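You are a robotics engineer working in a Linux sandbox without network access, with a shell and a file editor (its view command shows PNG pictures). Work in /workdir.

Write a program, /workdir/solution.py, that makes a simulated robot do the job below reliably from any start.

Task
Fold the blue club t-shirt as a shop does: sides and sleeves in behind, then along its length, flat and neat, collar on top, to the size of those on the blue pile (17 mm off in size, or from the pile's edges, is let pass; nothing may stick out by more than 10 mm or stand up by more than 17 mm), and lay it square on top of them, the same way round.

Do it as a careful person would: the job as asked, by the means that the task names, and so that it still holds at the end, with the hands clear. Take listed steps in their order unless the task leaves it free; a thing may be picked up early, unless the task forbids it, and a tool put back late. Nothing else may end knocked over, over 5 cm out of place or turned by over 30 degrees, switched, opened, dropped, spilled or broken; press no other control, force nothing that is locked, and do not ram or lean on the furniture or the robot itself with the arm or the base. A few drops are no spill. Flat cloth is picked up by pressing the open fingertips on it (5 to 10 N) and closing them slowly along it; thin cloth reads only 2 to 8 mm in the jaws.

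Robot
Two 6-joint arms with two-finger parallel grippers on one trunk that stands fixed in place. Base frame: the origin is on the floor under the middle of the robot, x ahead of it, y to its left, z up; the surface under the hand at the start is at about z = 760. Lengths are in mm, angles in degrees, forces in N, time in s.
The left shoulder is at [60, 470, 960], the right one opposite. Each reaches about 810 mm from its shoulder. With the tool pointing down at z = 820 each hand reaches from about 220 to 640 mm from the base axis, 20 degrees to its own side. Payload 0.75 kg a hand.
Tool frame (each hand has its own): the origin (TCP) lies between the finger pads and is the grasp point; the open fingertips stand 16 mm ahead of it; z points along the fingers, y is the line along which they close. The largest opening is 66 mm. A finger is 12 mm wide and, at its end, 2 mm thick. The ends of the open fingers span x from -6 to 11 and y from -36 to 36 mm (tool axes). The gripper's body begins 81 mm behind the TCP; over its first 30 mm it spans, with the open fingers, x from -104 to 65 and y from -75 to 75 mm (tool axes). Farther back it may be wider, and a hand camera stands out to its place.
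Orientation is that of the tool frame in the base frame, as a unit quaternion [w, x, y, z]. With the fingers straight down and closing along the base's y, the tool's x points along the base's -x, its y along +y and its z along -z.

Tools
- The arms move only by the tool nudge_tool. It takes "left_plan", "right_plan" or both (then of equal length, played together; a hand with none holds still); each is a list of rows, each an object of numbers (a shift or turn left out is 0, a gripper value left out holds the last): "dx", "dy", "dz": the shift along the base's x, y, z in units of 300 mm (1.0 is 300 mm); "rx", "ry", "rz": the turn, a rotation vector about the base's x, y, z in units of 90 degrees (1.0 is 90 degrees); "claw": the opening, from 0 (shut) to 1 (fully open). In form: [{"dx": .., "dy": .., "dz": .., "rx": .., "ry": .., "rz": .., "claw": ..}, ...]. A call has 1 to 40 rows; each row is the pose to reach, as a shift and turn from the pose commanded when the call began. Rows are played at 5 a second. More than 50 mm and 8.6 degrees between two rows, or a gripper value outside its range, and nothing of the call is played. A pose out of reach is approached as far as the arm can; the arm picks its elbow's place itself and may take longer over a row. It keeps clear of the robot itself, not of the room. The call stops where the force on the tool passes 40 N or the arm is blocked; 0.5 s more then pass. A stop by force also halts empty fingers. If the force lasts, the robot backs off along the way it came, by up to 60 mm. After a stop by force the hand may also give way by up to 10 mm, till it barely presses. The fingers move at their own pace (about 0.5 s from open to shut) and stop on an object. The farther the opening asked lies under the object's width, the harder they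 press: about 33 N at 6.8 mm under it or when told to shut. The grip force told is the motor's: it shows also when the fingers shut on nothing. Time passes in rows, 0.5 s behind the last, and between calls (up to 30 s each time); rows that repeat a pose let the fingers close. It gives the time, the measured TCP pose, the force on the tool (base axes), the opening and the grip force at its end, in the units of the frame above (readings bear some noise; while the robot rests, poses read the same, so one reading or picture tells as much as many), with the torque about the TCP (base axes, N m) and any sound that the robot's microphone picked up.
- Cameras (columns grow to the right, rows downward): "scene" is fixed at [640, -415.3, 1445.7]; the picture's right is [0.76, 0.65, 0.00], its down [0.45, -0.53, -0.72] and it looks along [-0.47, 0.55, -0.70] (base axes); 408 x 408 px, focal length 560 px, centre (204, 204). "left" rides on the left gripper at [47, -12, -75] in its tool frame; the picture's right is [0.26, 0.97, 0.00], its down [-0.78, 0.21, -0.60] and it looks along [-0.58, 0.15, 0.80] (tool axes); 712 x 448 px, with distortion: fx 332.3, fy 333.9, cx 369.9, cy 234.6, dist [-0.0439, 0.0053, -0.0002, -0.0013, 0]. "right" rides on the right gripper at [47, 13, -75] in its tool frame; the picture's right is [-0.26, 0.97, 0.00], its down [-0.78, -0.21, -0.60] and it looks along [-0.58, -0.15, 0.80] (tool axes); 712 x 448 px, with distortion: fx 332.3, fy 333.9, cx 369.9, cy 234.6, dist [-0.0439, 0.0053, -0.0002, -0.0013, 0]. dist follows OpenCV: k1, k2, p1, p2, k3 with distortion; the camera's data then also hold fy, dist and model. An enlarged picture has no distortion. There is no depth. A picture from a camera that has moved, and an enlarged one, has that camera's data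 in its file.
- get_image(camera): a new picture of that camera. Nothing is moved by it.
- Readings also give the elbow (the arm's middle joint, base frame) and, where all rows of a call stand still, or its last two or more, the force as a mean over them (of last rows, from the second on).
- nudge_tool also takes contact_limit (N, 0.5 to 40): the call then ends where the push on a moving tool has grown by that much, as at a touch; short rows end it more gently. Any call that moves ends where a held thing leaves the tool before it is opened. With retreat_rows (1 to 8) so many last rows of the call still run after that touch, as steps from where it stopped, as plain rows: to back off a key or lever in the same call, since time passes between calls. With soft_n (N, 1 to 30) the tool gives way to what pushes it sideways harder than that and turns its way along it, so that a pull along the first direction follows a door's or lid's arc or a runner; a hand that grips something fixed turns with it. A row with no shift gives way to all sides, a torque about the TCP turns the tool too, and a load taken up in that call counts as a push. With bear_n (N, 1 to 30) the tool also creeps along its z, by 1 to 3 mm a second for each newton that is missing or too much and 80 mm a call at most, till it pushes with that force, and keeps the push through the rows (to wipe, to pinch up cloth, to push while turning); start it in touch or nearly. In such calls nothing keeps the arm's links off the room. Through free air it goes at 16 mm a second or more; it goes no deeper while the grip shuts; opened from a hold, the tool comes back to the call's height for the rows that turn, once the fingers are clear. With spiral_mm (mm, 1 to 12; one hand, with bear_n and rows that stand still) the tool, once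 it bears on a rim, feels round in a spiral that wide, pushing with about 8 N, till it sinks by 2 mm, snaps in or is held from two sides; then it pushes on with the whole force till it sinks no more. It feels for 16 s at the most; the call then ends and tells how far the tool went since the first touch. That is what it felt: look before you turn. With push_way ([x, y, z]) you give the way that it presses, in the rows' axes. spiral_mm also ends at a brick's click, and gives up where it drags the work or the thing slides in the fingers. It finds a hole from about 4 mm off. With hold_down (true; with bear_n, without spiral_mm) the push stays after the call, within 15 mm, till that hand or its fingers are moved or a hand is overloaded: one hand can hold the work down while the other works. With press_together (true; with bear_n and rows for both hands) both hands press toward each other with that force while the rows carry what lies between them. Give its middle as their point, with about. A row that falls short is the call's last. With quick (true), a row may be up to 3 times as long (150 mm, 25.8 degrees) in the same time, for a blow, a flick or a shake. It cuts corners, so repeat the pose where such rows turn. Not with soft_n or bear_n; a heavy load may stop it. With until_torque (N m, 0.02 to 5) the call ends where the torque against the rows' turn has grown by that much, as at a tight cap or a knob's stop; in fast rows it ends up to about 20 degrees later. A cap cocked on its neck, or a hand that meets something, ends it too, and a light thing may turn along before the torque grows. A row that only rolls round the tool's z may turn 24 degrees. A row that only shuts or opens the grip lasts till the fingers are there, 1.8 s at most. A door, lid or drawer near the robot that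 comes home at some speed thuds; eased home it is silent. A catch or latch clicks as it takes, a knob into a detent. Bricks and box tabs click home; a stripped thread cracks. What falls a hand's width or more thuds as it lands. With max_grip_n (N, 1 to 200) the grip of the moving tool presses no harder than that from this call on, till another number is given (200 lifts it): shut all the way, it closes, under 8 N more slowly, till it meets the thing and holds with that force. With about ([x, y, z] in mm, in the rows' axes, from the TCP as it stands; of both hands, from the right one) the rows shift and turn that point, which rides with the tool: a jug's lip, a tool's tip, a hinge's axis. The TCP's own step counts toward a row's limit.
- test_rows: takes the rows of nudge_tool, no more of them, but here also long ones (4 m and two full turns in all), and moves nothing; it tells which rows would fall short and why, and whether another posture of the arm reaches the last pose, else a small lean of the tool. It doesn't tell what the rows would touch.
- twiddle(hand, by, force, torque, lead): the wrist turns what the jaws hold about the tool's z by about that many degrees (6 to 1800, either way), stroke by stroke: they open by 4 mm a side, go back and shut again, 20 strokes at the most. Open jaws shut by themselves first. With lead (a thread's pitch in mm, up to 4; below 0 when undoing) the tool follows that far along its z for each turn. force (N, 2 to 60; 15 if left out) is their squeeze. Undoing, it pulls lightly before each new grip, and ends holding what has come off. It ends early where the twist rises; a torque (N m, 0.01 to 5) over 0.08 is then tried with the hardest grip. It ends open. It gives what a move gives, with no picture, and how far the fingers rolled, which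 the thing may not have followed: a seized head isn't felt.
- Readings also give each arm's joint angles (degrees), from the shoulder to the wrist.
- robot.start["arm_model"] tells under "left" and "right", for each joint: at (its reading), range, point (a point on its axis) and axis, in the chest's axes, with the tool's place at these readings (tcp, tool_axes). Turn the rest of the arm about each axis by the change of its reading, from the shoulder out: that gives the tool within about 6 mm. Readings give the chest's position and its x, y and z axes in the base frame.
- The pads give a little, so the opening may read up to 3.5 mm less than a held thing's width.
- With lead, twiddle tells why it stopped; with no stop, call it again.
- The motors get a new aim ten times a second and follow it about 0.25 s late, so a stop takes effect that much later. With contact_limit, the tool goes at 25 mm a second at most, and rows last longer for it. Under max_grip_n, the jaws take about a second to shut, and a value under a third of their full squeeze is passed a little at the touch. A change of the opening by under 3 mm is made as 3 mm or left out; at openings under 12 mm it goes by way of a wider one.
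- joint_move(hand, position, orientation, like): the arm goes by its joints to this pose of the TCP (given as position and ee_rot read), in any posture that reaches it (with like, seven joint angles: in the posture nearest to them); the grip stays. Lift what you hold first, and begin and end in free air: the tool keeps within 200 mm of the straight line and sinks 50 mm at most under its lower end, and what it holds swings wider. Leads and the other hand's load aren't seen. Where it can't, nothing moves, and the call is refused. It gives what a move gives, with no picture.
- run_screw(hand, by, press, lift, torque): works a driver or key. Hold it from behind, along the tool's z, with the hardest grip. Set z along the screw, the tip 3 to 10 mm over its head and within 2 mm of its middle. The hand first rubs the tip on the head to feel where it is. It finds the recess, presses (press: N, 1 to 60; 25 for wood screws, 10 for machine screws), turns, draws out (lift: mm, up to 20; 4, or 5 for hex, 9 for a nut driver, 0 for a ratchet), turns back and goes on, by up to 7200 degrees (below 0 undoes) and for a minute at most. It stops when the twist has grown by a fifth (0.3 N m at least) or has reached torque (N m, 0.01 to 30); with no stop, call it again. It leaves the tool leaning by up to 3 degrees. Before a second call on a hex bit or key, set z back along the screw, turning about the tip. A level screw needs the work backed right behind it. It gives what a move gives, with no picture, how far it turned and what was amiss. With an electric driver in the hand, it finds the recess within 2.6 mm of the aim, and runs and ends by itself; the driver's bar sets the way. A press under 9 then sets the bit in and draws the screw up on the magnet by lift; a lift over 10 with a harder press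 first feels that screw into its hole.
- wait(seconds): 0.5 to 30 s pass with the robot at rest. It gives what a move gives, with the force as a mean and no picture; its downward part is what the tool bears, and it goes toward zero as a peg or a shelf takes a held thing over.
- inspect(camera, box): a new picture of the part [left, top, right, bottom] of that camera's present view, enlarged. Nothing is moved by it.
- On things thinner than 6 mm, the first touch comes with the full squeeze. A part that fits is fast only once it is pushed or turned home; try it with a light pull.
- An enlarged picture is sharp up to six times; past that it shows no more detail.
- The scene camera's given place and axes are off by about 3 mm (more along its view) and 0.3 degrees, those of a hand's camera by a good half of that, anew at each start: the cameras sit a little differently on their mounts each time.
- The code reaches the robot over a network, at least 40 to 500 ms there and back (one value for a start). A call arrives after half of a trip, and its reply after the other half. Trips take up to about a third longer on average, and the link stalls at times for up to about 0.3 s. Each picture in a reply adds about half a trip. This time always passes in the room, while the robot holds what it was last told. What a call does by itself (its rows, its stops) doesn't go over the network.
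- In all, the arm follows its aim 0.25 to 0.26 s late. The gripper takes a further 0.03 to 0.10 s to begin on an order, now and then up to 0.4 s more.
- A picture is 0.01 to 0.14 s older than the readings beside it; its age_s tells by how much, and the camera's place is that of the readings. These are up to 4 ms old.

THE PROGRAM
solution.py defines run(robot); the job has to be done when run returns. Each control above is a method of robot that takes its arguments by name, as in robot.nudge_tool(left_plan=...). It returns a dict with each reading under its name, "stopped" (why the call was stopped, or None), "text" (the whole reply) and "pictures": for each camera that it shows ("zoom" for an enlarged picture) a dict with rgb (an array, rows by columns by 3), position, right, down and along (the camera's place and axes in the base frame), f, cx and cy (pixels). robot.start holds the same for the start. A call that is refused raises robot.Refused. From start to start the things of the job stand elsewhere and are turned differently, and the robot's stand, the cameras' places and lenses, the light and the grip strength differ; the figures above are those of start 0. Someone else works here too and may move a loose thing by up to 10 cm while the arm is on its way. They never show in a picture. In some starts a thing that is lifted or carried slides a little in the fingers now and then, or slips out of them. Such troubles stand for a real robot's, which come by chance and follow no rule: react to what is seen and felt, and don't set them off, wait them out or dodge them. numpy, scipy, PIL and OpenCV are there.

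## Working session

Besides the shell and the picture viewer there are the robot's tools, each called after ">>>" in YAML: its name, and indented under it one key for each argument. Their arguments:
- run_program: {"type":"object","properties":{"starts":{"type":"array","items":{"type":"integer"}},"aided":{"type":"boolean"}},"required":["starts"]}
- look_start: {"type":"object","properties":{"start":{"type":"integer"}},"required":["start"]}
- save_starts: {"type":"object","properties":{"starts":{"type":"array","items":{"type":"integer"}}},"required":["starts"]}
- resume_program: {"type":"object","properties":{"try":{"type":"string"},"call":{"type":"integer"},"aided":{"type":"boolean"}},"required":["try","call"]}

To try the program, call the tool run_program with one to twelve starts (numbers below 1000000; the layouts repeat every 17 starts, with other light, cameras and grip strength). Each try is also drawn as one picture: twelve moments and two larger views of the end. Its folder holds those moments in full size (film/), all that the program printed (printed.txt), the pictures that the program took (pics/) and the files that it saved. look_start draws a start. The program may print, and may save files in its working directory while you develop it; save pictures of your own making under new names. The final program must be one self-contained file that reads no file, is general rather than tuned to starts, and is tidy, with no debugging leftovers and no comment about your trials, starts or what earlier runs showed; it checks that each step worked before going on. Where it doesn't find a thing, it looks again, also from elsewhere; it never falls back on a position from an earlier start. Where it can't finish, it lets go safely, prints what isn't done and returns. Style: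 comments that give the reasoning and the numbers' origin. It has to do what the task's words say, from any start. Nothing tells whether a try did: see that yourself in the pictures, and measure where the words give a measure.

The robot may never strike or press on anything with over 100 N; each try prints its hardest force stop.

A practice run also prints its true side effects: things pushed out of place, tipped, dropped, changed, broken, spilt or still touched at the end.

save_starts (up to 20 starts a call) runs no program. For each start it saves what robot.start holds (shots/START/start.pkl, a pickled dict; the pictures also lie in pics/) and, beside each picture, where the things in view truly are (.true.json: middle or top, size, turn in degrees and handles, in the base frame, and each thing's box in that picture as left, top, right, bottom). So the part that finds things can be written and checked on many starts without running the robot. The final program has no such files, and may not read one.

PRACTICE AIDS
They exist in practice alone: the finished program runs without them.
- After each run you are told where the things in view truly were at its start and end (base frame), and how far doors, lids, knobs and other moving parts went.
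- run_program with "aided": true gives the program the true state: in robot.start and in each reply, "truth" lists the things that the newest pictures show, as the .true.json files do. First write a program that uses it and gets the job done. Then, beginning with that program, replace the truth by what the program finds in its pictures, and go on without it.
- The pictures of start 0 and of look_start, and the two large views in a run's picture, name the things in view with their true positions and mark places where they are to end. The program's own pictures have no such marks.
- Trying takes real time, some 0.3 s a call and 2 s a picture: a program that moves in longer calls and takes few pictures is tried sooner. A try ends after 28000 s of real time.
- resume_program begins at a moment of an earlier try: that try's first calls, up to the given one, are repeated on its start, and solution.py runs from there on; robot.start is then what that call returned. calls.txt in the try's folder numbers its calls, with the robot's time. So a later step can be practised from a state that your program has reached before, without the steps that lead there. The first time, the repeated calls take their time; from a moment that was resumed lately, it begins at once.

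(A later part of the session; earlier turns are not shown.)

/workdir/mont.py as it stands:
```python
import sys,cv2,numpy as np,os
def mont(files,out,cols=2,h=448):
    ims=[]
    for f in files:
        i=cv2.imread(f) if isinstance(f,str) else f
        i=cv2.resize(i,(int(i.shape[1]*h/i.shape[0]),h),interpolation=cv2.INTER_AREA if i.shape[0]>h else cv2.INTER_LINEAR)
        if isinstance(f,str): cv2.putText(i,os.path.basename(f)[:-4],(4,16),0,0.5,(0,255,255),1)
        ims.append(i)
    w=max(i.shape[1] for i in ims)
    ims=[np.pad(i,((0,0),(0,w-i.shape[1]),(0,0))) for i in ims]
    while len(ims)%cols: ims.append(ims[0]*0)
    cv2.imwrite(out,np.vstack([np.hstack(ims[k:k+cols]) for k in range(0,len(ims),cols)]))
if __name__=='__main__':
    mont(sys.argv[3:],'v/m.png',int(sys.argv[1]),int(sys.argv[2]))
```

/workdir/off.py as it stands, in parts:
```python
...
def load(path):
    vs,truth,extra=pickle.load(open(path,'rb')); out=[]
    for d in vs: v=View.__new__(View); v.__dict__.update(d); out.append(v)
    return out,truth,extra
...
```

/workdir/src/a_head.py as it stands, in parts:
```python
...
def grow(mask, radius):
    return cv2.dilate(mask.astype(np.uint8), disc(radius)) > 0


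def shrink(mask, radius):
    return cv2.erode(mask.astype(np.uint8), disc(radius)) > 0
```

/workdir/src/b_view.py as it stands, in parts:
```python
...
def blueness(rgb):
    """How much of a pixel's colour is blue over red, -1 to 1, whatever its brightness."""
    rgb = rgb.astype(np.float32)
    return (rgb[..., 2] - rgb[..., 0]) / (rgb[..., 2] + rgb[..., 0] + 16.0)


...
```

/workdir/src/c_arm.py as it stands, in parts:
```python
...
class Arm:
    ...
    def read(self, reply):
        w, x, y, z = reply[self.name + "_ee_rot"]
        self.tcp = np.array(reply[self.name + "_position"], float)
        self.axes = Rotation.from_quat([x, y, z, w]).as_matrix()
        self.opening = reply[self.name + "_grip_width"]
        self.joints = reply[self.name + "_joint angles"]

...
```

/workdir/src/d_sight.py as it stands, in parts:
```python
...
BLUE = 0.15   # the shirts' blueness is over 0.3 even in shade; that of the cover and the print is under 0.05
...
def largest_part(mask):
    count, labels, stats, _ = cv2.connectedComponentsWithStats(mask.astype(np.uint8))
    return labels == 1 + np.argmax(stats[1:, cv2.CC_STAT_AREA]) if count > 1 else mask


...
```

View /workdir/v/m.png

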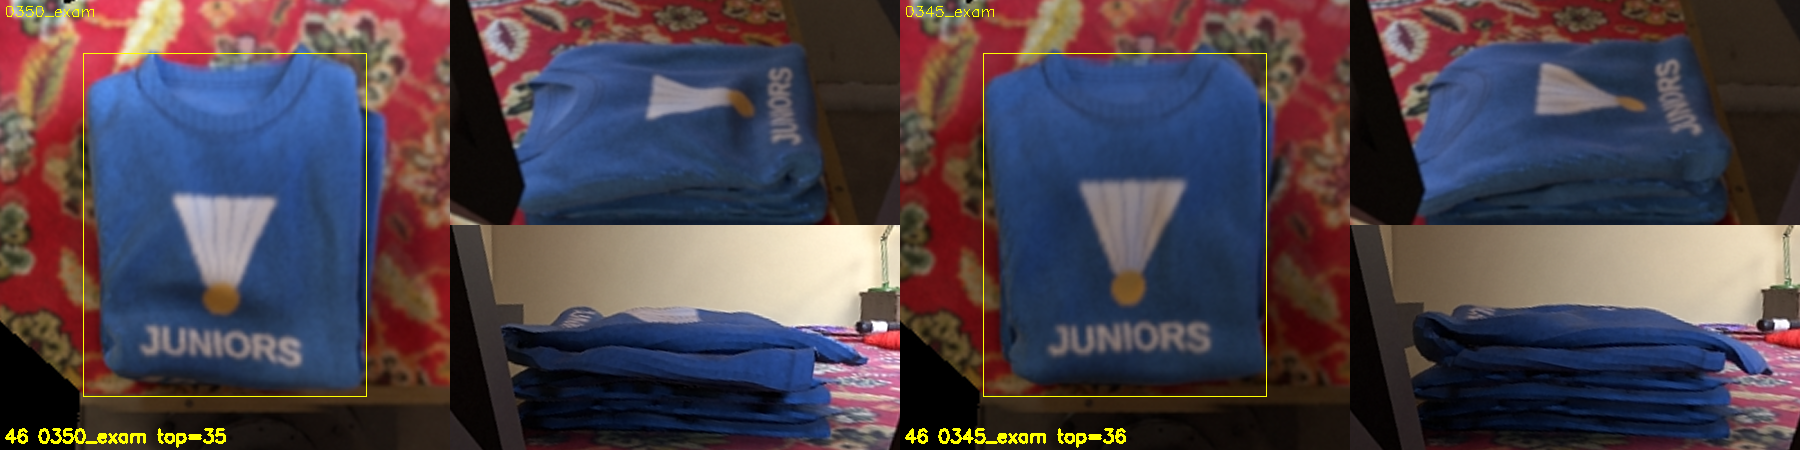

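```bash
cd /workdir
cat > t48.py <<'E'
exec(open('off.py').read())
V,T,e=load('runs/050_start34/0680_exam.views'); ims=[]
for view in V:
    colours = cv2.GaussianBlur(view.rgb, (0, 0), 0.7)
    body = largest_part(grow(shrink(blueness(colours) > BLUE * np.clip(colours.max(2) / 70, 0.35, 1), 1), 1))
    im=np.ascontiguousarray(view.rgb[...,::-1])
    cv2.drawContours(im,cv2.findContours(np.uint8(body),cv2.RETR_LIST,cv2.CHAIN_APPROX_SIMPLE)[0],-1,(0,255,255),1); ims.append(im)
mont(ims,'v/m.png',3,400)
E
python3 t48.py; for s in 39 47 48 50 41 44; do echo == $s; grep -v '^   #\|^state\|DBG low\|DBG pile' runs/050_start$s/log.txt | grep -B4 -A3 -m1 TROUBLE | cut -c1-220; done
```

```text
== 39
0352_ready truth [[399.0, -158.0, 781.0], [455.0, -222.0, 781.0], [366.0, -129.0, 789.0], [390.0, -170.0, 767.0], [424.0, -212.0, 762.0]] top 807.0 open 0.26
DBG packet [ 396.8 -109.9] -84 width [187.  189.5 180.5 177.  173.  169. ] fold [-113.5 -108.5 -109.5 -103.   -96.5] collar [ 97.5 105.  113.5 107.  106.  104.5 106.  106.5 109.5 123.  116.5 120.  118.5]
DBG spots [-76.  77.] [10.5 26.5]
stack: the cloth is out of reach
TROUBLE t=352 Trouble('the cloth is out of reach')
0373_trouble truth [[399.0, -158.0, 781.0], [455.0, -222.0, 781.0], [366.0, -129.0, 789.0], [390.0, -170.0, 767.0], [424.0, -212.0, 762.0]] top 807.0 open 0.26
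DBG packet [ 397.3 -109.8] -83 width [188.5 189.5 181.  177.5 172.5 167.5] fold [-116.5 -108.5 -107.  -101.5  -96.5] collar [ 97.5 104.5 113.5 107.  105.  104.5 104.5 105.5 112.  121.5 116.5 119.  119. ]
0386_ready truth [[399.0, -158.0, 781.0], [455.0, -222.0, 781.0], [366.0, -129.0, 789.0], [390.0, -170.0, 767.0], [424.0, -212.0, 762.0]] top 807.0 open 0.26
== 47
0331_turn truth [[428.0, 5.0, 768.0], [613.0, -3.0, 762.0], [672.0, -315.0, 761.0], [444.0, -304.0, 767.0], [452.0, -413.0, 762.0]] top 800.0 open 0.71
DBG half 2.7 False [470.7  -2.4] 267 [99.5 77.4] 3
DBG half 2.7 False [470.7  -2.4] 267 [99.5 77.4] 3
fold far: the cloth is out of reach
TROUBLE t=331 Trouble('the cloth is out of reach')
0355_trouble truth [[428.0, 5.0, 768.0], [613.0, -3.0, 762.0], [672.0, -315.0, 761.0], [444.0, -304.0, 767.0], [452.0, -413.0, 762.0]] top 800.0 open 0.71
DBG half 2.8 False [470.6  -2.4] 267 [99.7 77.3] 3
fold far: the cloth is out of reach
== 48
0361_turn truth [[365.0, -34.0, 767.0], [561.0, -57.0, 762.0], [625.0, -349.0, 761.0], [395.0, -405.0, 770.0], [402.0, -453.0, 762.0]] top 802.0 open 0.7
DBG half 4.0 False [417.6 -38.9] 266 [92.  75.3] 10
DBG half 4.0 False [417.6 -38.9] 266 [92.  75.3] 10
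fold far: the cloth is out of reach
TROUBLE t=361 Trouble('the cloth is out of reach')
0382_trouble truth [[365.0, -34.0, 767.0], [561.0, -57.0, 762.0], [625.0, -349.0, 761.0], [395.0, -405.0, 770.0], [402.0, -453.0, 762.0]] top 802.0 open 0.7
DBG half 4.0 False [417.4 -39.1] 266 [92.  75.7] 10
fold far: the cloth is out of reach
== 50
0161_turn truth [[383.0, -27.0, 770.0], [552.0, -11.0, 763.0], [620.0, -313.0, 761.0], [449.0, -349.0, 766.0], [456.0, -434.0, 762.0]] top 793.0 open 0.73
DBG half 2.9 False [399.  -24.1] 276 [85.2 99.2] 6
DBG half 2.9 False [399.  -24.1] 276 [85.2 99.2] 6
fold far: the cloth is out of reach
TROUBLE t=161 Trouble('the cloth is out of reach')
0183_trouble truth [[383.0, -27.0, 770.0], [552.0, -11.0, 763.0], [620.0, -313.0, 761.0], [449.0, -349.0, 766.0], [456.0, -434.0, 762.0]] top 793.0 open 0.73
DBG half 2.9 False [399.3 -24.1] 276 [85.5 98.8] 6
fold far: the cloth is out of reach
== 41
DBG hem hold [12.8  5.4] [-63.9  56.7] laid [379.2 209.9] 274.20823037952977 top 416.2258064516129
0228_packet truth [[365.0, -222.0, 765.0], [424.0, -209.0, 776.0], [350.0, -124.0, 776.0], [385.0, -154.0, 765.0], [403.0, -211.0, 762.0]] top 805.0 open 0.25
DBG packet [ 392.7 -122.5] -87 width [171.  174.  175.  178.5 176.5 172.5] fold [-101.  -102.5 -105.  -105.  -109.5] collar [ 90.5 100.5  96.5  95.5  90.   88.5  86.5  90.   92.5  91.5  93.5  98.5  98.5]
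stack: the folded shirt is not of the pile's size
TROUBLE t=228 Trouble("the folded shirt is not of the pile's size")
0249_trouble truth [[365.0, -222.0, 765.0], [424.0, -209.0, 776.0], [350.0, -124.0, 776.0], [385.0, -154.0, 765.0], [403.0, -211.0, 762.0]] top 805.0 open 0.25
DBG packet [ 393.1 -117.9] -87 width [169.5 173.5 174.5 180.  178.5 173.5] fold [ -95.   -97.5  -99.   -99.  -103. ] collar [ 95.5 105.   99.5  98.5  94.5  92.   91.5  93.5  97.   94.5  98.  101.5 102.5]
stack: the folded shirt is not of the pile's size
== 44
DBG close 3.4845511353046277 [335.6 117.9 949.5] [449.  126.  950.5]
0320_packet truth [[403.0, -209.0, 777.0], [430.0, -216.0, 769.0], [380.0, -120.0, 785.0], [388.0, -153.0, 766.0], [389.0, -207.0, 762.0]] top 813.0 open 0.26
DBG packet [ 399.7 -116.2] -91 width [184.  182.5 187.5 191.5 184.  169. ] fold [ -95.  -103.  -106.  -103.5 -102.5] collar [105.5 102.5 104.  103.  103.5  99.   97.5  95.5  97.   99.  104.   96.5  90.5]
stack: the folded shirt is not of the pile's size
TROUBLE t=320 Trouble("the folded shirt is not of the pile's size")
0341_trouble truth [[403.0, -209.0, 777.0], [430.0, -216.0, 769.0], [380.0, -120.0, 785.0], [388.0, -153.0, 766.0], [389.0, -207.0, 762.0]] top 813.0 open 0.26
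DBG packet [ 399.6 -116.8] -91 width [185.5 183.5 187.  191.5 184.  168. ] fold [ -95.  -101.5 -105.5 -103.  -102. ] collar [104.  102.5 102.5 102.  101.5  98.   96.5  93.5  96.5  96.  102.   97.   89.5]
stack: the folded shirt is not of the pile's size
```

View /workdir/v/m.png

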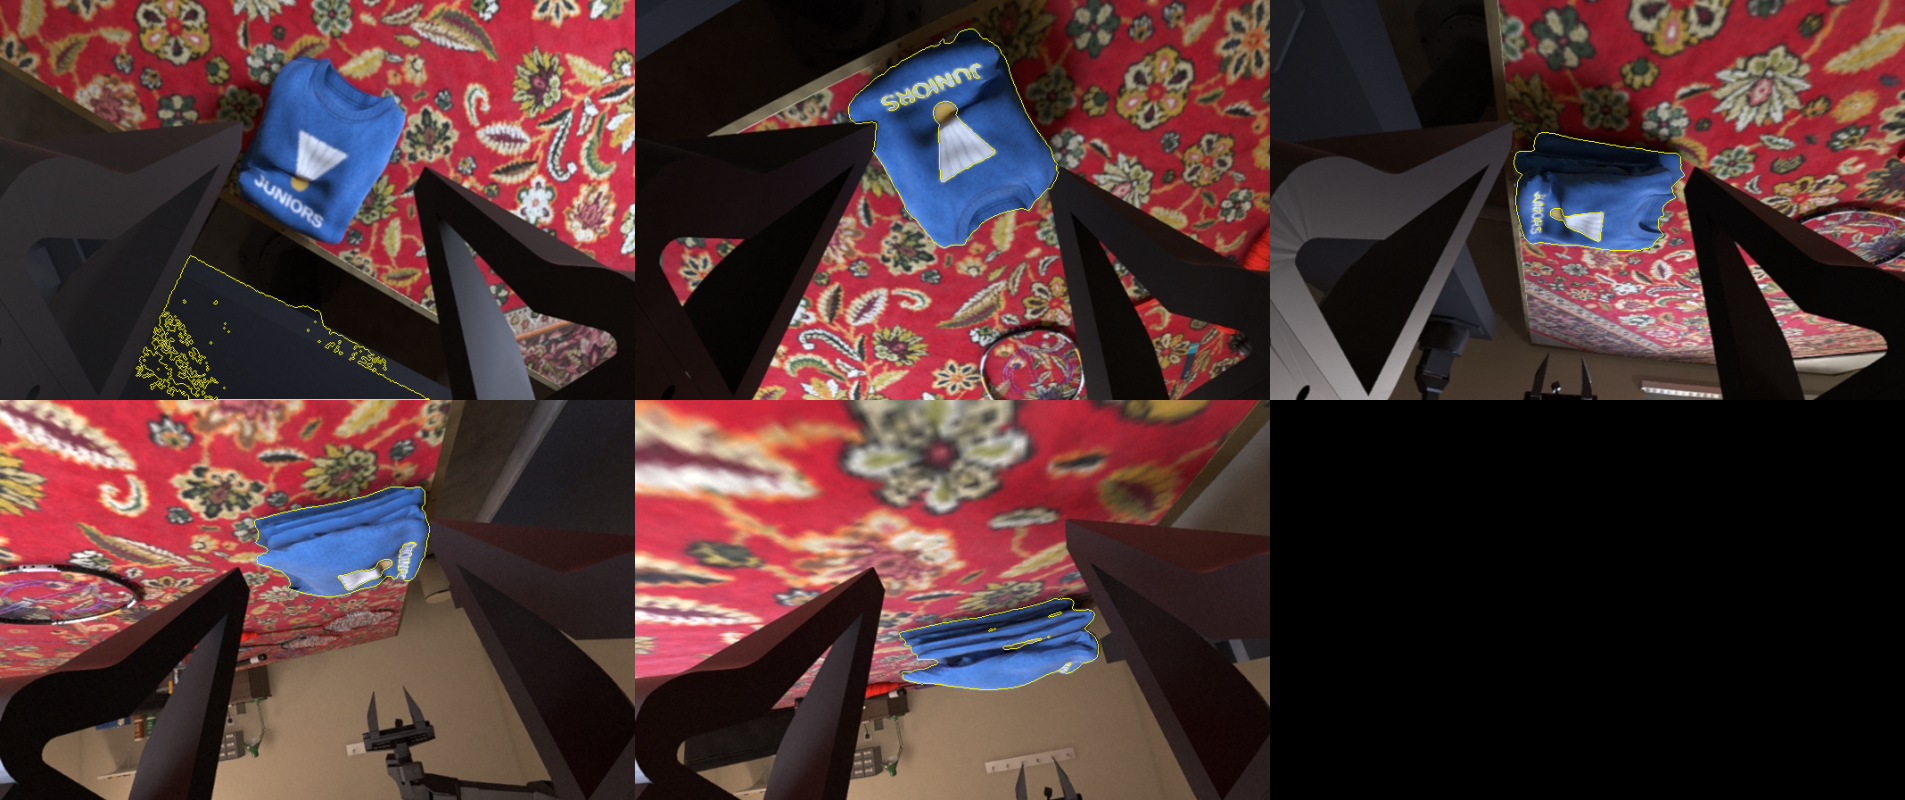

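```bash
cd /workdir && wc -l src/*.py && cat mk.sh && cat src/a_head.py src/b_view.py src/c_arm.py
```

```text
    65 src/a_head.py
   241 src/b_view.py
   409 src/c_arm.py
   315 src/d_sight.py
    67 src/dbg.py
   212 src/e_cloth.py
   294 src/f_fold.py
   156 src/g_pile.py
   167 src/h_stack.py
  1926 total
#!/bin/bash
# ./mk.sh [exp]: practice program (library + debugging aids + experiment);  ./mk.sh final: the clean program
cd /workdir
if [ "$1" = final ]; then cat src/[a-z]_*.py | grep -v '#D$' > solution.py
else cat src/[a-z]_*.py src/dbg.py xlib.py ${1:-exp.py} > solution.py; fi
python3 -c "import ast;ast.parse(open('/workdir/solution.py').read())"; date
import re
from contextlib import suppress

import numpy as np
import cv2
from scipy import ndimage
from scipy.optimize import least_squares
from scipy.spatial.transform import Rotation

HANDS = ("left", "right")
TABLE_Z = 760.0
UP = np.array([0.0, 0.0, 1.0])


def unit(v):
    v = np.asarray(v, float)
    return v / max(np.linalg.norm(v), 1e-9)


def norm(v):
    return float(np.linalg.norm(v))


def rot(vector):
    """Rotation matrix of a rotation vector in radians."""
    return cv2.Rodrigues(np.asarray(vector, float))[0]


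def rotvec(matrix):
    return Rotation.from_matrix(matrix).as_rotvec()


def at(xy, height=0.0):
    """The point so far above the table."""
    return np.array([xy[0], xy[1], TABLE_Z + height])


def across(v):
    """A plane vector turned a quarter turn to the left."""
    return np.array([-v[1], v[0]])


def heading(degrees):
    return np.array([np.cos(np.radians(degrees)), np.sin(np.radians(degrees))])


def bearing(v):
    return float(np.degrees(np.arctan2(v[1], v[0])))


def wrap(degrees):
    return (degrees + 180.0) % 360.0 - 180.0


def disc(radius):
    return cv2.getStructuringElement(cv2.MORPH_ELLIPSE, (2 * radius + 1,) * 2)


def grow(mask, radius):
    return cv2.dilate(mask.astype(np.uint8), disc(radius)) > 0


def shrink(mask, radius):
    return cv2.erode(mask.astype(np.uint8), disc(radius)) > 0


# ---------------------------------------------------------------- pictures

# Top views are drawn on one grid over the table: rows run along x, columns along y.
CELL = 1.5
GRID_ORIGIN = np.array([150.0, -810.0])
GRID_SHAPE = (520, 1000)

# Outlines of the fingers in the left camera, as tangents (right, down); the right
# camera is its mirror image. They are drawn a little wide, as the mounts vary.
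OPEN_FINGERS = (
    [(-1.3, -0.27), (-0.30, -0.335), (-0.30, -0.21), (-0.90, 0.78), (-1.3, 0.78)],
    [(0.325, -0.175), (0.262, -0.07), (0.435, 0.78), (1.3, 0.78), (1.3, 0.30), (0.87, 0.13)],
)
SHUT_FINGERS = (
    [(0.01, -0.26), (-0.30, -0.13), (-0.52, -0.16), (-0.67, -0.07), (-0.79, 0.20), (-0.80, 0.38),
     (-1.1, 0.78), (1.0, 0.78), (0.91, 0.35), (0.82, 0.13), (0.46, 0.05)],
)


def to_cells(xy):
    """Table coordinates to (column, row) of the grid."""
    return ((np.asarray(xy, float)[..., :2] - GRID_ORIGIN) / CELL)[..., ::-1]


def from_cells(cells):
    return np.asarray(cells, float)[..., ::-1] * CELL + GRID_ORIGIN


GRID_XY = from_cells(np.dstack(np.meshgrid(np.arange(GRID_SHAPE[1]),
                                           np.arange(GRID_SHAPE[0])))).astype(np.float32)


def blueness(rgb):
    """How much of a pixel's colour is blue over red, -1 to 1, whatever its brightness."""
    rgb = rgb.astype(np.float32)
    return (rgb[..., 2] - rgb[..., 0]) / (rgb[..., 2] + rgb[..., 0] + 16.0)


class View:
    """One picture with its camera; place and axes are corrected once it has been located."""

    def __init__(self, picture, camera, opening=None):
        self.camera = camera
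        self.rgb = np.asarray(picture["rgb"])
        self.told_place = np.array(picture["position"], float)
        axes = np.array([picture["right"], picture["down"], picture["along"]], float).T
        self.told_axes = Rotation.from_matrix(axes).as_matrix()
        self.place, self.axes = self.told_place.copy(), self.told_axes.copy()
        self.focal = np.array([picture["f"], picture.get("fy", picture["f"])], float)
        self.centre = np.array([picture["cx"], picture["cy"]], float)
        self.dist = np.array(picture.get("dist", np.zeros(5)), float)
        self.located = False
        self.clear = np.ones(self.rgb.shape[:2], np.uint8)
        if opening is not None:
            for outline in OPEN_FINGERS if opening > 60 else SHUT_FINGERS + OPEN_FINGERS * (opening > 12):
                outline = np.array(outline) * (1 if camera == "left" else -1, 1)
                cv2.fillPoly(self.clear, [np.int32(np.round(self.pixels(outline)))], 0)

    def pixels(self, tangents):
        x, y = tangents[..., 0], tangents[..., 1]
        k1, k2, p1, p2, k3 = self.dist.astype(x.dtype)
        r2 = np.minimum(x * x + y * y, 3.0)
        gain = 1 + r2 * (k1 + r2 * (k2 + r2 * k3))
        u = x * gain + 2 * p1 * x * y + p2 * (r2 + 2 * x * x)
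        v = y * gain + 2 * p2 * x * y + p1 * (r2 + 2 * y * y)
        return np.stack([u, v], -1) * self.focal.astype(x.dtype) + self.centre.astype(x.dtype)

    def tangents(self, points):
        """Directions of base-frame points in the camera; points behind it land far outside."""
        points = np.asarray(points)
        local = (points - self.place.astype(points.dtype)) @ self.axes.astype(points.dtype)
        return np.where(local[..., 2:] > 5, local[..., :2] / np.maximum(local[..., 2:], 5), 3)

    def project(self, points):
        return self.pixels(self.tangents(points))

    def rays(self, pixels):
        matrix = np.array([[self.focal[0], 0, self.centre[0]], [0, self.focal[1], self.centre[1]], [0, 0, 1]])
        flat = cv2.undistortPoints(np.asarray(pixels, float).reshape(-1, 1, 2), matrix, self.dist)[:, 0]
        return np.c_[flat, np.ones(len(flat))] @ self.axes.T

    def on_plane(self, pixels, height=0.0):
        rays = self.rays(pixels)
        return (self.place + rays * ((TABLE_Z + height - self.place[2]) / rays[:, 2:]))[:, :2]

    def from_above(self, height=0.0):
        """The picture redrawn on the grid: colours, what is seen, and mm per pixel there."""
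        points = np.dstack([GRID_XY, np.full(GRID_SHAPE, TABLE_Z + height, np.float32)])
        uv = np.ascontiguousarray(self.project(points), np.float32)
        colours = cv2.remap(self.rgb, uv, None, cv2.INTER_LINEAR)
        seen = cv2.remap(self.clear * 255, uv, None, cv2.INTER_LINEAR) > 250
        offset = points - self.place.astype(np.float32)
        reach = np.linalg.norm(offset, axis=2)
        depth = np.maximum(offset @ self.axes[:, 2].astype(np.float32), 1)
        coarse = np.sqrt(depth ** 3 / max(self.place[2] - TABLE_Z - height, 1)) / self.focal[0]
        return colours, seen & (reach < 4 * (self.place[2] - TABLE_Z)), coarse.astype(np.float32)

    def pattern(self):
        """The table cover's pattern from above, free of the lighting, and where it shows."""
        colours, seen, coarse = self.from_above()
        smooth = cv2.GaussianBlur(colours, (0, 0), 1.0)
        blue = shrink(blueness(smooth) > 0.15, 3)
        lit = cv2.blur(smooth.max(2), (9, 9)) > 14
        seen = shrink(seen & lit & ~grow(blue, 7), 1) & (coarse < 4.5)
        weight = seen.astype(np.float32)
        green = np.log(smooth[..., 1].astype(np.float32) + 12)
        mean = cv2.GaussianBlur(green * weight, (0, 0), 6) / (cv2.GaussianBlur(weight, (0, 0), 6) + 1e-6)
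        return (green - mean) * weight, seen, coarse


def match_patches(pattern, seen, reference, known, search, half=14, most=110):
    """Pairs of table points that show the same piece of pattern in two top views."""
    size = (2 * half + 1,) * 2
    whole = cv2.blur(seen.astype(np.float32), size) > 0.97
    whole &= cv2.blur(pattern * pattern, size) > 0.08 ** 2
    whole &= cv2.blur(known.astype(np.float32), size) > 0.8
    margin = half + search
    whole[:margin] = whole[-margin - 1:] = whole[:, :margin] = whole[:, -margin - 1:] = False
    stride = max(6, int(np.sqrt(whole.sum() / most)))
    pairs = []
    for row, col in np.argwhere(whole[::stride, ::stride]) * stride:
        patch = pattern[row - half:row + half + 1, col - half:col + half + 1]
        area = reference[row - margin:row + margin + 1, col - margin:col + margin + 1]
        score = cv2.matchTemplate(area, patch, cv2.TM_CCOEFF_NORMED)
        _, best, _, (u, v) = cv2.minMaxLoc(score)
        if best < 0.55 or not (0 < u < 2 * search and 0 < v < 2 * search):
            continue
        du = (score[v, u + 1] - score[v, u - 1]) / (2 * (2 * best - score[v, u + 1] - score[v, u - 1]) + 1e-9)
        dv = (score[v + 1, u] - score[v - 1, u]) / (2 * (2 * best - score[v + 1, u] - score[v - 1, u]) + 1e-9)
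        pairs.append([(col, row), (col + u + du - search, row + v + dv - search)])
    return from_cells(np.array(pairs, float).reshape(-1, 2, 2))


def consistent(pairs, tolerance):
    """The pairs that one mapping between two views of a plane explains."""
    if len(pairs) < 8:
        return pairs[:0]
    _, good = cv2.findHomography(pairs[:, 0], pairs[:, 1], cv2.RANSAC, tolerance)
    good = np.zeros(len(pairs), bool) if good is None else good[:, 0] > 0
    return pairs[good] if good.sum() >= max(8, 0.3 * len(pairs)) else pairs[:0]


def local_rays(view, xy):
    return (np.c_[xy, np.full(len(xy), TABLE_Z)] - view.place) @ view.axes


def hit_table(place, axes, rays):
    rays = rays @ axes.T
    return place[:2] + rays[:, :2] * ((TABLE_Z - place[2]) / rays[:, 2:])


class TableMap:
    """The pattern of the table cover as a map, on which every later picture is located.

    The arms' readings are degrees off, which is centimetres on the table; the
    pattern gives a camera's place to about a millimetre.
    """

    def __init__(self, views):
        for search, tolerance in ((40, 5.0), (10, 2.5), (4, 1.5)):
            links = self.adjust(views, search, tolerance)
        self.sum = np.zeros(GRID_SHAPE, np.float32)
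        self.weight = np.zeros(GRID_SHAPE, np.float32)
        for view, count in zip(views, links):
            view.located = count >= 25
            if view.located:
                self.add(view)

    @staticmethod
    def adjust(views, search, tolerance):
        """Move all cameras till their pictures agree; the told poses are weak anchors."""
        tops = [view.pattern() for view in views]
        ties, links = [], np.zeros(len(views), int)
        for i in range(len(views)):
            for j in range(i):
                pairs = consistent(match_patches(*tops[i][:2], *tops[j][:2], search, most=50), tolerance)
                if len(pairs):
                    ties.append((i, j, local_rays(views[i], pairs[:, 0]), local_rays(views[j], pairs[:, 1])))
                    links[[i, j]] += len(pairs)
        # Errors of the told poses as the robot's description gives them (mm, radians).
        slack = np.array([[3] * 3 + [0.005] * 3 if v.camera == "scene" else [7] * 3 + [0.07] * 3 for v in views])

        now = np.array([np.r_[v.place - v.told_place, rotvec(v.axes @ v.told_axes.T)] for v in views])

        def poses(x):
            moves = now + x.reshape(-1, 6) * slack
            return [(v.told_place + d[:3], rot(d[3:]) @ v.told_axes) for v, d in zip(views, moves)]

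        def misfit(x):
            cameras = poses(x)
            gaps = [(hit_table(*cameras[i], a) - hit_table(*cameras[j], b)).ravel() for i, j, a, b in ties]
            return np.concatenate([gap / np.sqrt(1 + np.abs(gap)) for gap in gaps] + [x + (now / slack).ravel()])

        for view, pose in zip(views, poses(least_squares(misfit, np.zeros(now.size), max_nfev=15).x)):
            view.place, view.axes = pose
        return links

    def add(self, view, only_new=False):
        pattern, seen, coarse = view.pattern()
        weight = seen / np.maximum(coarse, 1.0) ** 4
        if only_new:
            weight[self.weight > 0] *= 0.05
        self.sum += pattern * weight
        self.weight += weight

    def locate(self, view, search=30):
        """Correct a view's pose by the map; it keeps its predicted pose if too little pattern shows."""
        reference = self.sum / (self.weight + 1e-9)
        place, axes = view.place, view.axes
        slack = np.array([6.0] * 3 + [0.03] * 3)
        for reach, tolerance in ((search, 4.0), (5, 1.5)):
            pattern, seen, _ = view.pattern()
            pairs = consistent(match_patches(pattern, seen, reference, self.weight > 0, reach), tolerance)
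            if len(pairs) < 12:
                view.place, view.axes = place, axes
                return False
            rays = local_rays(view, pairs[:, 0])

            def misfit(x):
                d = x * slack
                return np.r_[(hit_table(place + d[:3], rot(d[3:]) @ axes, rays) - pairs[:, 1]).ravel(), x]

            fit = least_squares(misfit, np.zeros(6))
            view.place, view.axes = place + (fit.x * slack)[:3], rot((fit.x * slack)[3:]) @ axes
        view.located = True
        return True


def top_view(views, height=0.0):
    """One picture from above, each spot taken from the views that show it best."""
    total = np.zeros(GRID_SHAPE + (3,), np.float32)
    weights = np.zeros(GRID_SHAPE, np.float32)
    for view in views:
        colours, seen, coarse = view.from_above(height)
        inward = np.minimum(cv2.distanceTransform(seen.astype(np.uint8), cv2.DIST_L2, 3) / 15, 1)
        weight = inward ** 2 / np.maximum(coarse, 0.7) ** 6
        total += colours * weight[..., None]
        weights += weight
    return (total / (weights[..., None] + 1e-12)).astype(np.uint8), weights > 0


# ---------------------------------------------------------------- arms

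TIP = np.array([2.5, 0.0, 16.0])   # middle of the fingertips in the tool frame
JAWS = 66.0
# From the fingertips, in tool axes: the gripper's cross-shaped body; with it the open fingers and the wrist.
BODY = np.array([(x, side * y, z) for x, y in ((-106, 40), (-25, 75), (25, 75), (63, 40))
                 for side in (1, -1) for z in (-97.0, -135.0)])
HAND = np.vstack([BODY, [(x, y, 0) for x in (-9, 9) for y in (-36, 36)],
                  [(*heading(angle) * 52, -250) for angle in range(0, 360, 45)]])
WAYS = np.array([unit(np.r_[heading(angle), slope]) for angle in range(0, 360, 10) for slope in (-1, -0.4, 0, 0.4, 1)])
APART = 14.0      # the least gap between the hands; each may be some millimetres from where it is thought to be
MOST_TURN = 138.0   # of a hand from the way that its arm points; the wrist ends at 175, and leaning uses up some
# Friction holds the three big joints still while their aim is within this much of them.
PLAY = np.radians([0.27, 0.62, 0.55])
UPPER_ARM_KINK = 11.3   # the line shoulder-elbow leans this much more than the shoulder joint reads


def tool_axes(facing, lean=0.0):
    """Fingers level on the table; the tool leans by `lean` degrees, its tips toward `facing`.

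    The hand camera looks toward `facing` too, and the fingers close across it.
    """
    angles = np.stack(np.broadcast_arrays(facing, np.negative(lean)), -1)
    return Rotation.from_euler("ZY", angles, degrees=True).as_matrix() * (-1, 1, -1)
< truncated lines 349-477 >
...""
        if not self.sightings:
            return np.zeros(6)
        places, moves, normals, sides = map(np.array, zip(*self.sightings[-40:]))
        weights = (0.5 + np.linalg.norm(places - tcp, axis=1) / 100 + 0.3 * np.minimum(self.moves - moves, 3)) ** -2
        offsets = np.linalg.solve(np.eye(6) / 0.04 ** 2 + np.tensordot(weights, normals, 1), weights @ sides)
        return self.jacobian(tcp, axes) @ offsets

    def truth_of(self, tcp, axes, opening=None):
        error = self.error(tcp, axes)
        axes = rot(error[3:]) @ axes
        return Pose(tcp + error[:3] + axes @ TIP, axes, opening)

    def reading_for(self, pose):
        """The reading at which the tool truly has this pose."""
        tcp = pose.tip - pose.axes @ TIP
        error = self.error(tcp, pose.axes)
        error = self.error(tcp - error[:3], rot(-error[3:]) @ pose.axes)
        return tcp - error[:3], rot(-error[3:]) @ pose.axes

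    def spare(self, tip, axes):
        """Degrees (or mm of clearance) left to the nearest limit, for a stack of tool axes."""
        error = self.error(tip - axes[0] @ TIP, axes[0])
        told_tcp, told_axes = tip - error[:3] - axes @ TIP, rot(-error[3:]) @ axes   # the robot's limits go by its readings
        pointing = told_axes[:, :, 2]
        wrist = told_tcp - pointing * self.hand - self.shoulder
        span, radius = np.linalg.norm(wrist, axis=1), np.linalg.norm(wrist[:, :2], axis=1)
        cosine = (self.upper ** 2 - self.fore ** 2 + span ** 2) / (2 * span * self.upper)
        upper = np.arctan2(radius, wrist[:, 2]) - np.arccos(np.minimum(cosine, 1))
        elbow = self.upper * np.c_[wrist[:, :2] * (np.sin(upper) / radius)[:, None], np.cos(upper)]
        forearm = (wrist - elbow) / self.fore
        pitch = np.c_[-wrist[:, 1], wrist[:, 0], 0 * radius] / radius[:, None]
        ahead, aside, under = (np.sum(pointing * axis, 1) for axis in (forearm, pitch, np.cross(pitch, forearm)))
        bend, roll = np.degrees([np.arctan2(np.hypot(aside, under), ahead), np.arctan2(np.abs(aside), under)])
        hinge, fingers = np.cross(forearm, pointing), told_axes[:, :, 1]
        twist = np.degrees(np.arctan2(np.sum(fingers * np.cross(hinge, pointing), 1), np.sum(fingers * hinge, 1)))
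        body = tip + np.swapaxes(axes @ BODY.T, 1, 2)
        if self.pile is not None:
            over = np.abs(self.pile.local(body)) < (PILE_LENGTH / 2 + 25, PILE_WIDTH / 2 + 25)
            body[..., 2] -= PILE_TOP * over.all(2)
        clearance = body[..., 2].min(1) - TABLE_Z
        # The arms stand on a bench: the back of the gripper must stay ahead of x = 185 or over z = 868, as test_rows tells.
        back = told_tcp[:, None] + np.swapaxes(told_axes @ (BODY[1::2] + TIP).T, 1, 2)
        bench = np.maximum(back[..., 0] - 185, back[..., 2] - 868).min(1)
        # Kept in hand: 14 mm of stretch, 1.5 degrees at the shoulder, 6 at the wrist and 8 mm under the
        # gripper's body. Near the straight wrist, or bent upward from it, the forearm would roll over.
        return np.min([(self.upper + self.fore - 14 - span) / 5, self.most_bend - 9 - bend, 169 - np.abs(twist), clearance - 8,
                       self.most_shoulder - 1.5 - np.degrees(upper) + UPPER_ARM_KINK, bend - 20, 95 - roll, bench / 3], 0)

    def leaned(self, pose):
        """The pose, leaned in the arm's plane no more than the arm needs to reach it, and what is then spare."""
        axes = tipped(pose.axes, bearing(pose.tip - self.shoulder), sorted(range(-60, 110), key=abs))
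        spare = self.spare(pose.tip, axes)
        best = np.argmax(np.minimum(spare, 0))
        return Pose(pose.tip, axes[best], pose.opening), spare[best]

    def within_reach(self, pose):
        """The pose with the lean that it needs; if no lean will do, it is drawn in toward the shoulder."""
        inward = np.r_[unit((self.shoulder - pose.tip)[:2]), 0.0]
        for short in range(0, 300, 3):
            near, spare = self.leaned(pose.shifted(inward * short, pose.opening))
            if spare >= 0:
                break
        return near

    def upright(self, tip, opening=None, turn=0.0):
        """Fingers down at `tip`, turned so much from the way that the arm points."""
        return Pose(tip, tool_axes(bearing(tip - self.shoulder) + turn), opening)

    def gaze(self, point, turn, lean, distance):
        """A pose from which the left camera sees `point` between the open fingers, with about this turn, lean and distance."""
        changes = np.mgrid[-45:46:15, -16:41:4, -120:1:30].reshape(3, -1).T
        for turned, leaned, far in changes[np.argsort(np.linalg.norm(changes * (0.4, 1, 0.15), axis=1))] + (turn, lean, distance):
            axes = tool_axes(bearing(point - self.shoulder) + turned, leaned)
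            tip = point - axes @ (np.array([44.5, -12, -91]) + far * np.array([-0.44, 0.08, 0.894]))
            if abs(turned) <= MOST_TURN and self.spare(tip, axes[None])[0] >= 0:
                return Pose(tip, axes, JAWS)
        raise Trouble("the left camera can't be brought over that place")

    def halfway(self, first, second):
        """The pose between two others. The wrist can't roll round by the back, so it takes the long way."""
        middle = first.toward(second, 0.5)
        turns = [wrap(pose.facing() - bearing(pose.tip - self.shoulder)) for pose in (first, second)]
        return self.upright(middle.tip, middle.opening, np.mean(turns)) if np.ptp(turns) > 130 else middle

    def stances(self, tip, ridge, turns):
        """The best ways to stand at `tip` with both fingertips level, for a ridge of cloth that runs along
        `ridge`, the hand's turn being between the two `turns`: their faults, and their tool axes."""
        straight = bearing(tip - self.shoulder)
        turn, lean = np.mgrid[0:360:5, -52:53:4].reshape(2, -1)
        turn = wrap(turn + ridge - straight)
        axes = tool_axes(straight + turn, lean)
        fault = (wrap(2 * (straight + turn - ridge)) / 2) ** 2 + 0.1 * lean ** 2 + 0.005 * turn ** 2
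        fault[(self.spare(tip, axes) < 0.5) | (turn < turns[0]) | (turn > turns[1])] = np.inf
        best = np.argsort(fault)[:150]
        return fault[best], axes[best]


class Trouble(Exception):
    """A step has not worked; what lies on the table has to be looked at afresh."""


class Rig:
    """Both arms and their cameras."""

    def __init__(self, robot):
        self.robot = robot
        self.arms = {hand: Arm(hand, robot.start) for hand in HANDS}
        self.map = None
        self.clock = 0.0

    def pose(self, hand):
        """Where the hand truly is."""
        arm = self.arms[hand]
        return arm.truth_of(arm.tcp, arm.axes, arm.opening)

    def send(self, rows, **options):
        """One call of the arms' tool; the rows are aims, for each hand."""
        arguments = {}
        for hand in rows[0]:
            start = self.arms[hand].aim
            arguments[hand + "_plan"] = plan = []
            for pose in (row[hand] for row in rows):
                values = np.r_[(pose.tip - start.tip) / 300, rotvec(pose.axes @ start.axes.T) / (np.pi / 2)]
                plan.append(dict(zip(("dx", "dy", "dz", "rx", "ry", "rz"), map(float, values))))
                if pose.opening is not None:
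                    plan[-1]["claw"] = float(np.clip(pose.opening / JAWS, 0, 1))
        return self.call(self.robot.nudge_tool, **arguments, **options)

    def call(self, tool, **arguments):
        try:
            reply = tool(**arguments)
        except self.robot.Refused as refusal:
            raise Trouble("a move was refused: %s" % refusal)
        self.clock = reply["clock"]
        for arm in self.arms.values():
            arm.read(reply)
        return reply

    def swing(self, hand, pose):
        """Go by the joints, into the usual posture: the way out for a wrist that has wound up against an end."""
        arm = self.arms[hand]
        x, y, z, w = map(float, Rotation.from_matrix(pose.axes).as_quat())
        straight = bearing(pose.tip - arm.shoulder)
        self.call(self.robot.joint_move, hand=hand, position=(pose.tip - pose.axes @ TIP).tolist(), orientation=[w, x, y, z],
                  like=[-straight, 15, 0, 70, 0, 95, wrap(pose.facing() - straight)])
        arm.aim, arm.unsure = arm.likely_aim(False), True

    def play(self, plans, fine=False, **options):
        """Play rows of true poses, as many for each hand. Fine moves go on from the last one's error."""
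        arms = {hand: self.arms[hand] for hand in plans}
        wanted = [{hand: Pose(*arms[hand].reading_for(pose), pose.opening) for hand, pose in zip(plans, poses)}
                  for poses in zip(*plans.values())]
        while wanted:
            offsets = {hand: arm.rest if fine else arm.offset for hand, arm in arms.items()}
            aims = [arm.aims_for([row[hand] for row in wanted], offsets[hand]) for hand, arm in arms.items()]
            rows, served, last = [], [], {hand: arm.aim for hand, arm in arms.items()}
            for index, poses in enumerate(zip(*aims)):   # no step may pass 50 mm or 8.6 degrees
                row = dict(zip(arms, poses))
                parts = max(last[hand].steps_to(row[hand], 49.5, 8.5) for hand in arms)
                rows += [{hand: last[hand].toward(row[hand], (i + 1) / parts) for hand in arms} for i in range(parts)]
                served += [index] * (parts - 1) + [index + 1]
                last = row
            reply = self.send(rows[:40], **options)
            # A row that falls short is the call's last; that hand's aim is then as far as it has got.
            short = dict(re.findall(r"(left|right) hand out of reach[^:]*: row (\d+)", reply["text"]))
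            end = min([len(rows), 40] + [int(row) for row in short.values()]) - 1
            done = max(served[end], served[end - 1] * (end > 0) + bool(short))
            for hand, arm in arms.items():
                aim = Pose(rows[end][hand].tip, rows[end][hand].axes)
                if reply["stopped"] or hand in short or norm(aim.tip - arm.tcp - offsets[hand][:3]) > 40:
                    aim = arm.likely_aim(reply["stopped"])
                # Only a free arm tells its usual error, and the first moves tell most.
                free = arm.opening > 20 and not fine and done == len(wanted)
                trust = 1.0 if arm.unsure and not (short or reply["stopped"]) else max(0.25, 1 / (1.3 + arm.moves)) * free
                arm.arrived(aim, offsets[hand], trust)
                arm.unsure = hand in short or arm.unsure and bool(short)
            if reply["stopped"]:
                raise Trouble("a move was stopped: %s" % reply["stopped"])
            goal, wanted = wanted[done - 1], wanted[done:]
            if done and any(norm(goal[hand].tip - arm.tcp) > 45 for hand, arm in arms.items()):
                raise Trouble("an arm has fallen short")

    def reachable(self, poses, linked):
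        """The poses as the arms can take them. Linked hands hold one cloth: where one falls short, both give way."""
        for _ in range(3):
            near = {hand: self.arms[hand].within_reach(pose) for hand, pose in poses.items()}
            short = max((near[hand].tip - poses[hand].tip for hand in poses), key=norm)
            if not linked or norm(short) < 1:
                break
            poses = {hand: pose.shifted(short, pose.opening) for hand, pose in poses.items()}
        if len(near) == 2:   # where the hands come close, the left one leans out of the way
            left, right = near["left"], near["right"]
            axes = tipped(left.axes, bearing(right.tip - left.tip), np.arange(0, 60, 2.0))
            room = np.minimum(gaps(left.tip, axes, right.tip, right.axes[None])[:, 0], APART)
            room[1:] += 5 * np.minimum(self.arms["left"].spare(left.tip, axes)[1:], 0)
            near["left"] = Pose(left.tip, axes[np.argmax(room)], left.opening)
            if room.max() < APART - 6: print('DBG close', room.max(), left.tip, right.tip)  #D
        return near

    def stances(self, grips):
        """Level poses for one hand or both, clear of each other; `grips` holds what Arm.stances takes."""
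        faults, axes = zip(*(self.arms[hand].stances(*grip) for hand, grip in grips.items()))
        tips, fault = [grip[0] for grip in grips.values()], faults[0]
        if len(grips) == 2:
            fault = np.where(gaps(tips[0], axes[0], tips[1], axes[1]) < APART, np.inf, np.add.outer(*faults))
        if np.isinf(fault.min()):
            return None
        best = np.unravel_index(np.argmin(fault), fault.shape)
        return {hand: Pose(tip, stack[i]) for hand, tip, stack, i in zip(grips, tips, axes, best)}

    def go(self, *waypoints, step=42.0, turn=7.5, stay=0, linked=False, fine=False):
        """Lead the hands through waypoints (each a pose for every hand), leaning them as reach demands."""
        last, rows = {hand: self.pose(hand) for hand in waypoints[0]}, []
        for poses in waypoints:
            poses = self.reachable(poses, linked)
            middle = {hand: self.arms[hand].halfway(last[hand], poses[hand]) for hand in poses}
            count = max(middle[hand].steps_to(poses[hand], step / 2, turn / 2) for hand in poses)
            for share in np.linspace(0, 2, count + 1)[1:]:
                ends = (last, middle, share) if share < 1 else (middle, poses, share - 1)
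                rows.append(self.reachable({h: ends[0][h].toward(ends[1][h], ends[2]) for h in poses}, linked))
            last = poses
        self.play({hand: [row[hand] for row in rows + rows[-1:] * stay] for hand in last}, fine)

    def settle(self, tips, tolerance=2.0, tries=2):
        """Friction leaves the fingertips some millimetres off: move on by what is missing."""
        for _ in range(tries):
            plans = {}
            for hand, tip in tips.items():
                now = self.pose(hand)
                if norm(tip - now.tip) > tolerance:
                    plans[hand] = [self.arms[hand].carried(now, (tip - now.tip) * share) for share in (0.6, 1.0)]
            if not plans:
                break
            self.play(plans, fine=True)

    def grip(self, openings, **options):
        """Move the fingers alone."""
        self.send([{hand: self.arms[hand].aim.shifted(0, opening) for hand, opening in openings.items()}], **options)

    def view(self, hand, picture):
        """A hand camera's picture, with its pose as far as the arm's errors are known."""
        arm = self.arms[hand]
        view = View(picture, hand, arm.opening)
        error = arm.error(arm.tcp, arm.axes)
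        turn = rot(error[3:])
        view.place = arm.tcp + error[:3] + turn @ (view.told_place - arm.tcp)
        view.axes = turn @ view.told_axes
        return view

    def look(self, hand):
        view = self.view(hand, self.robot.get_image(camera=hand)["pictures"][hand])
        if self.map is not None and self.map.locate(view):
            self.arms[hand].note(view)
        return view
```

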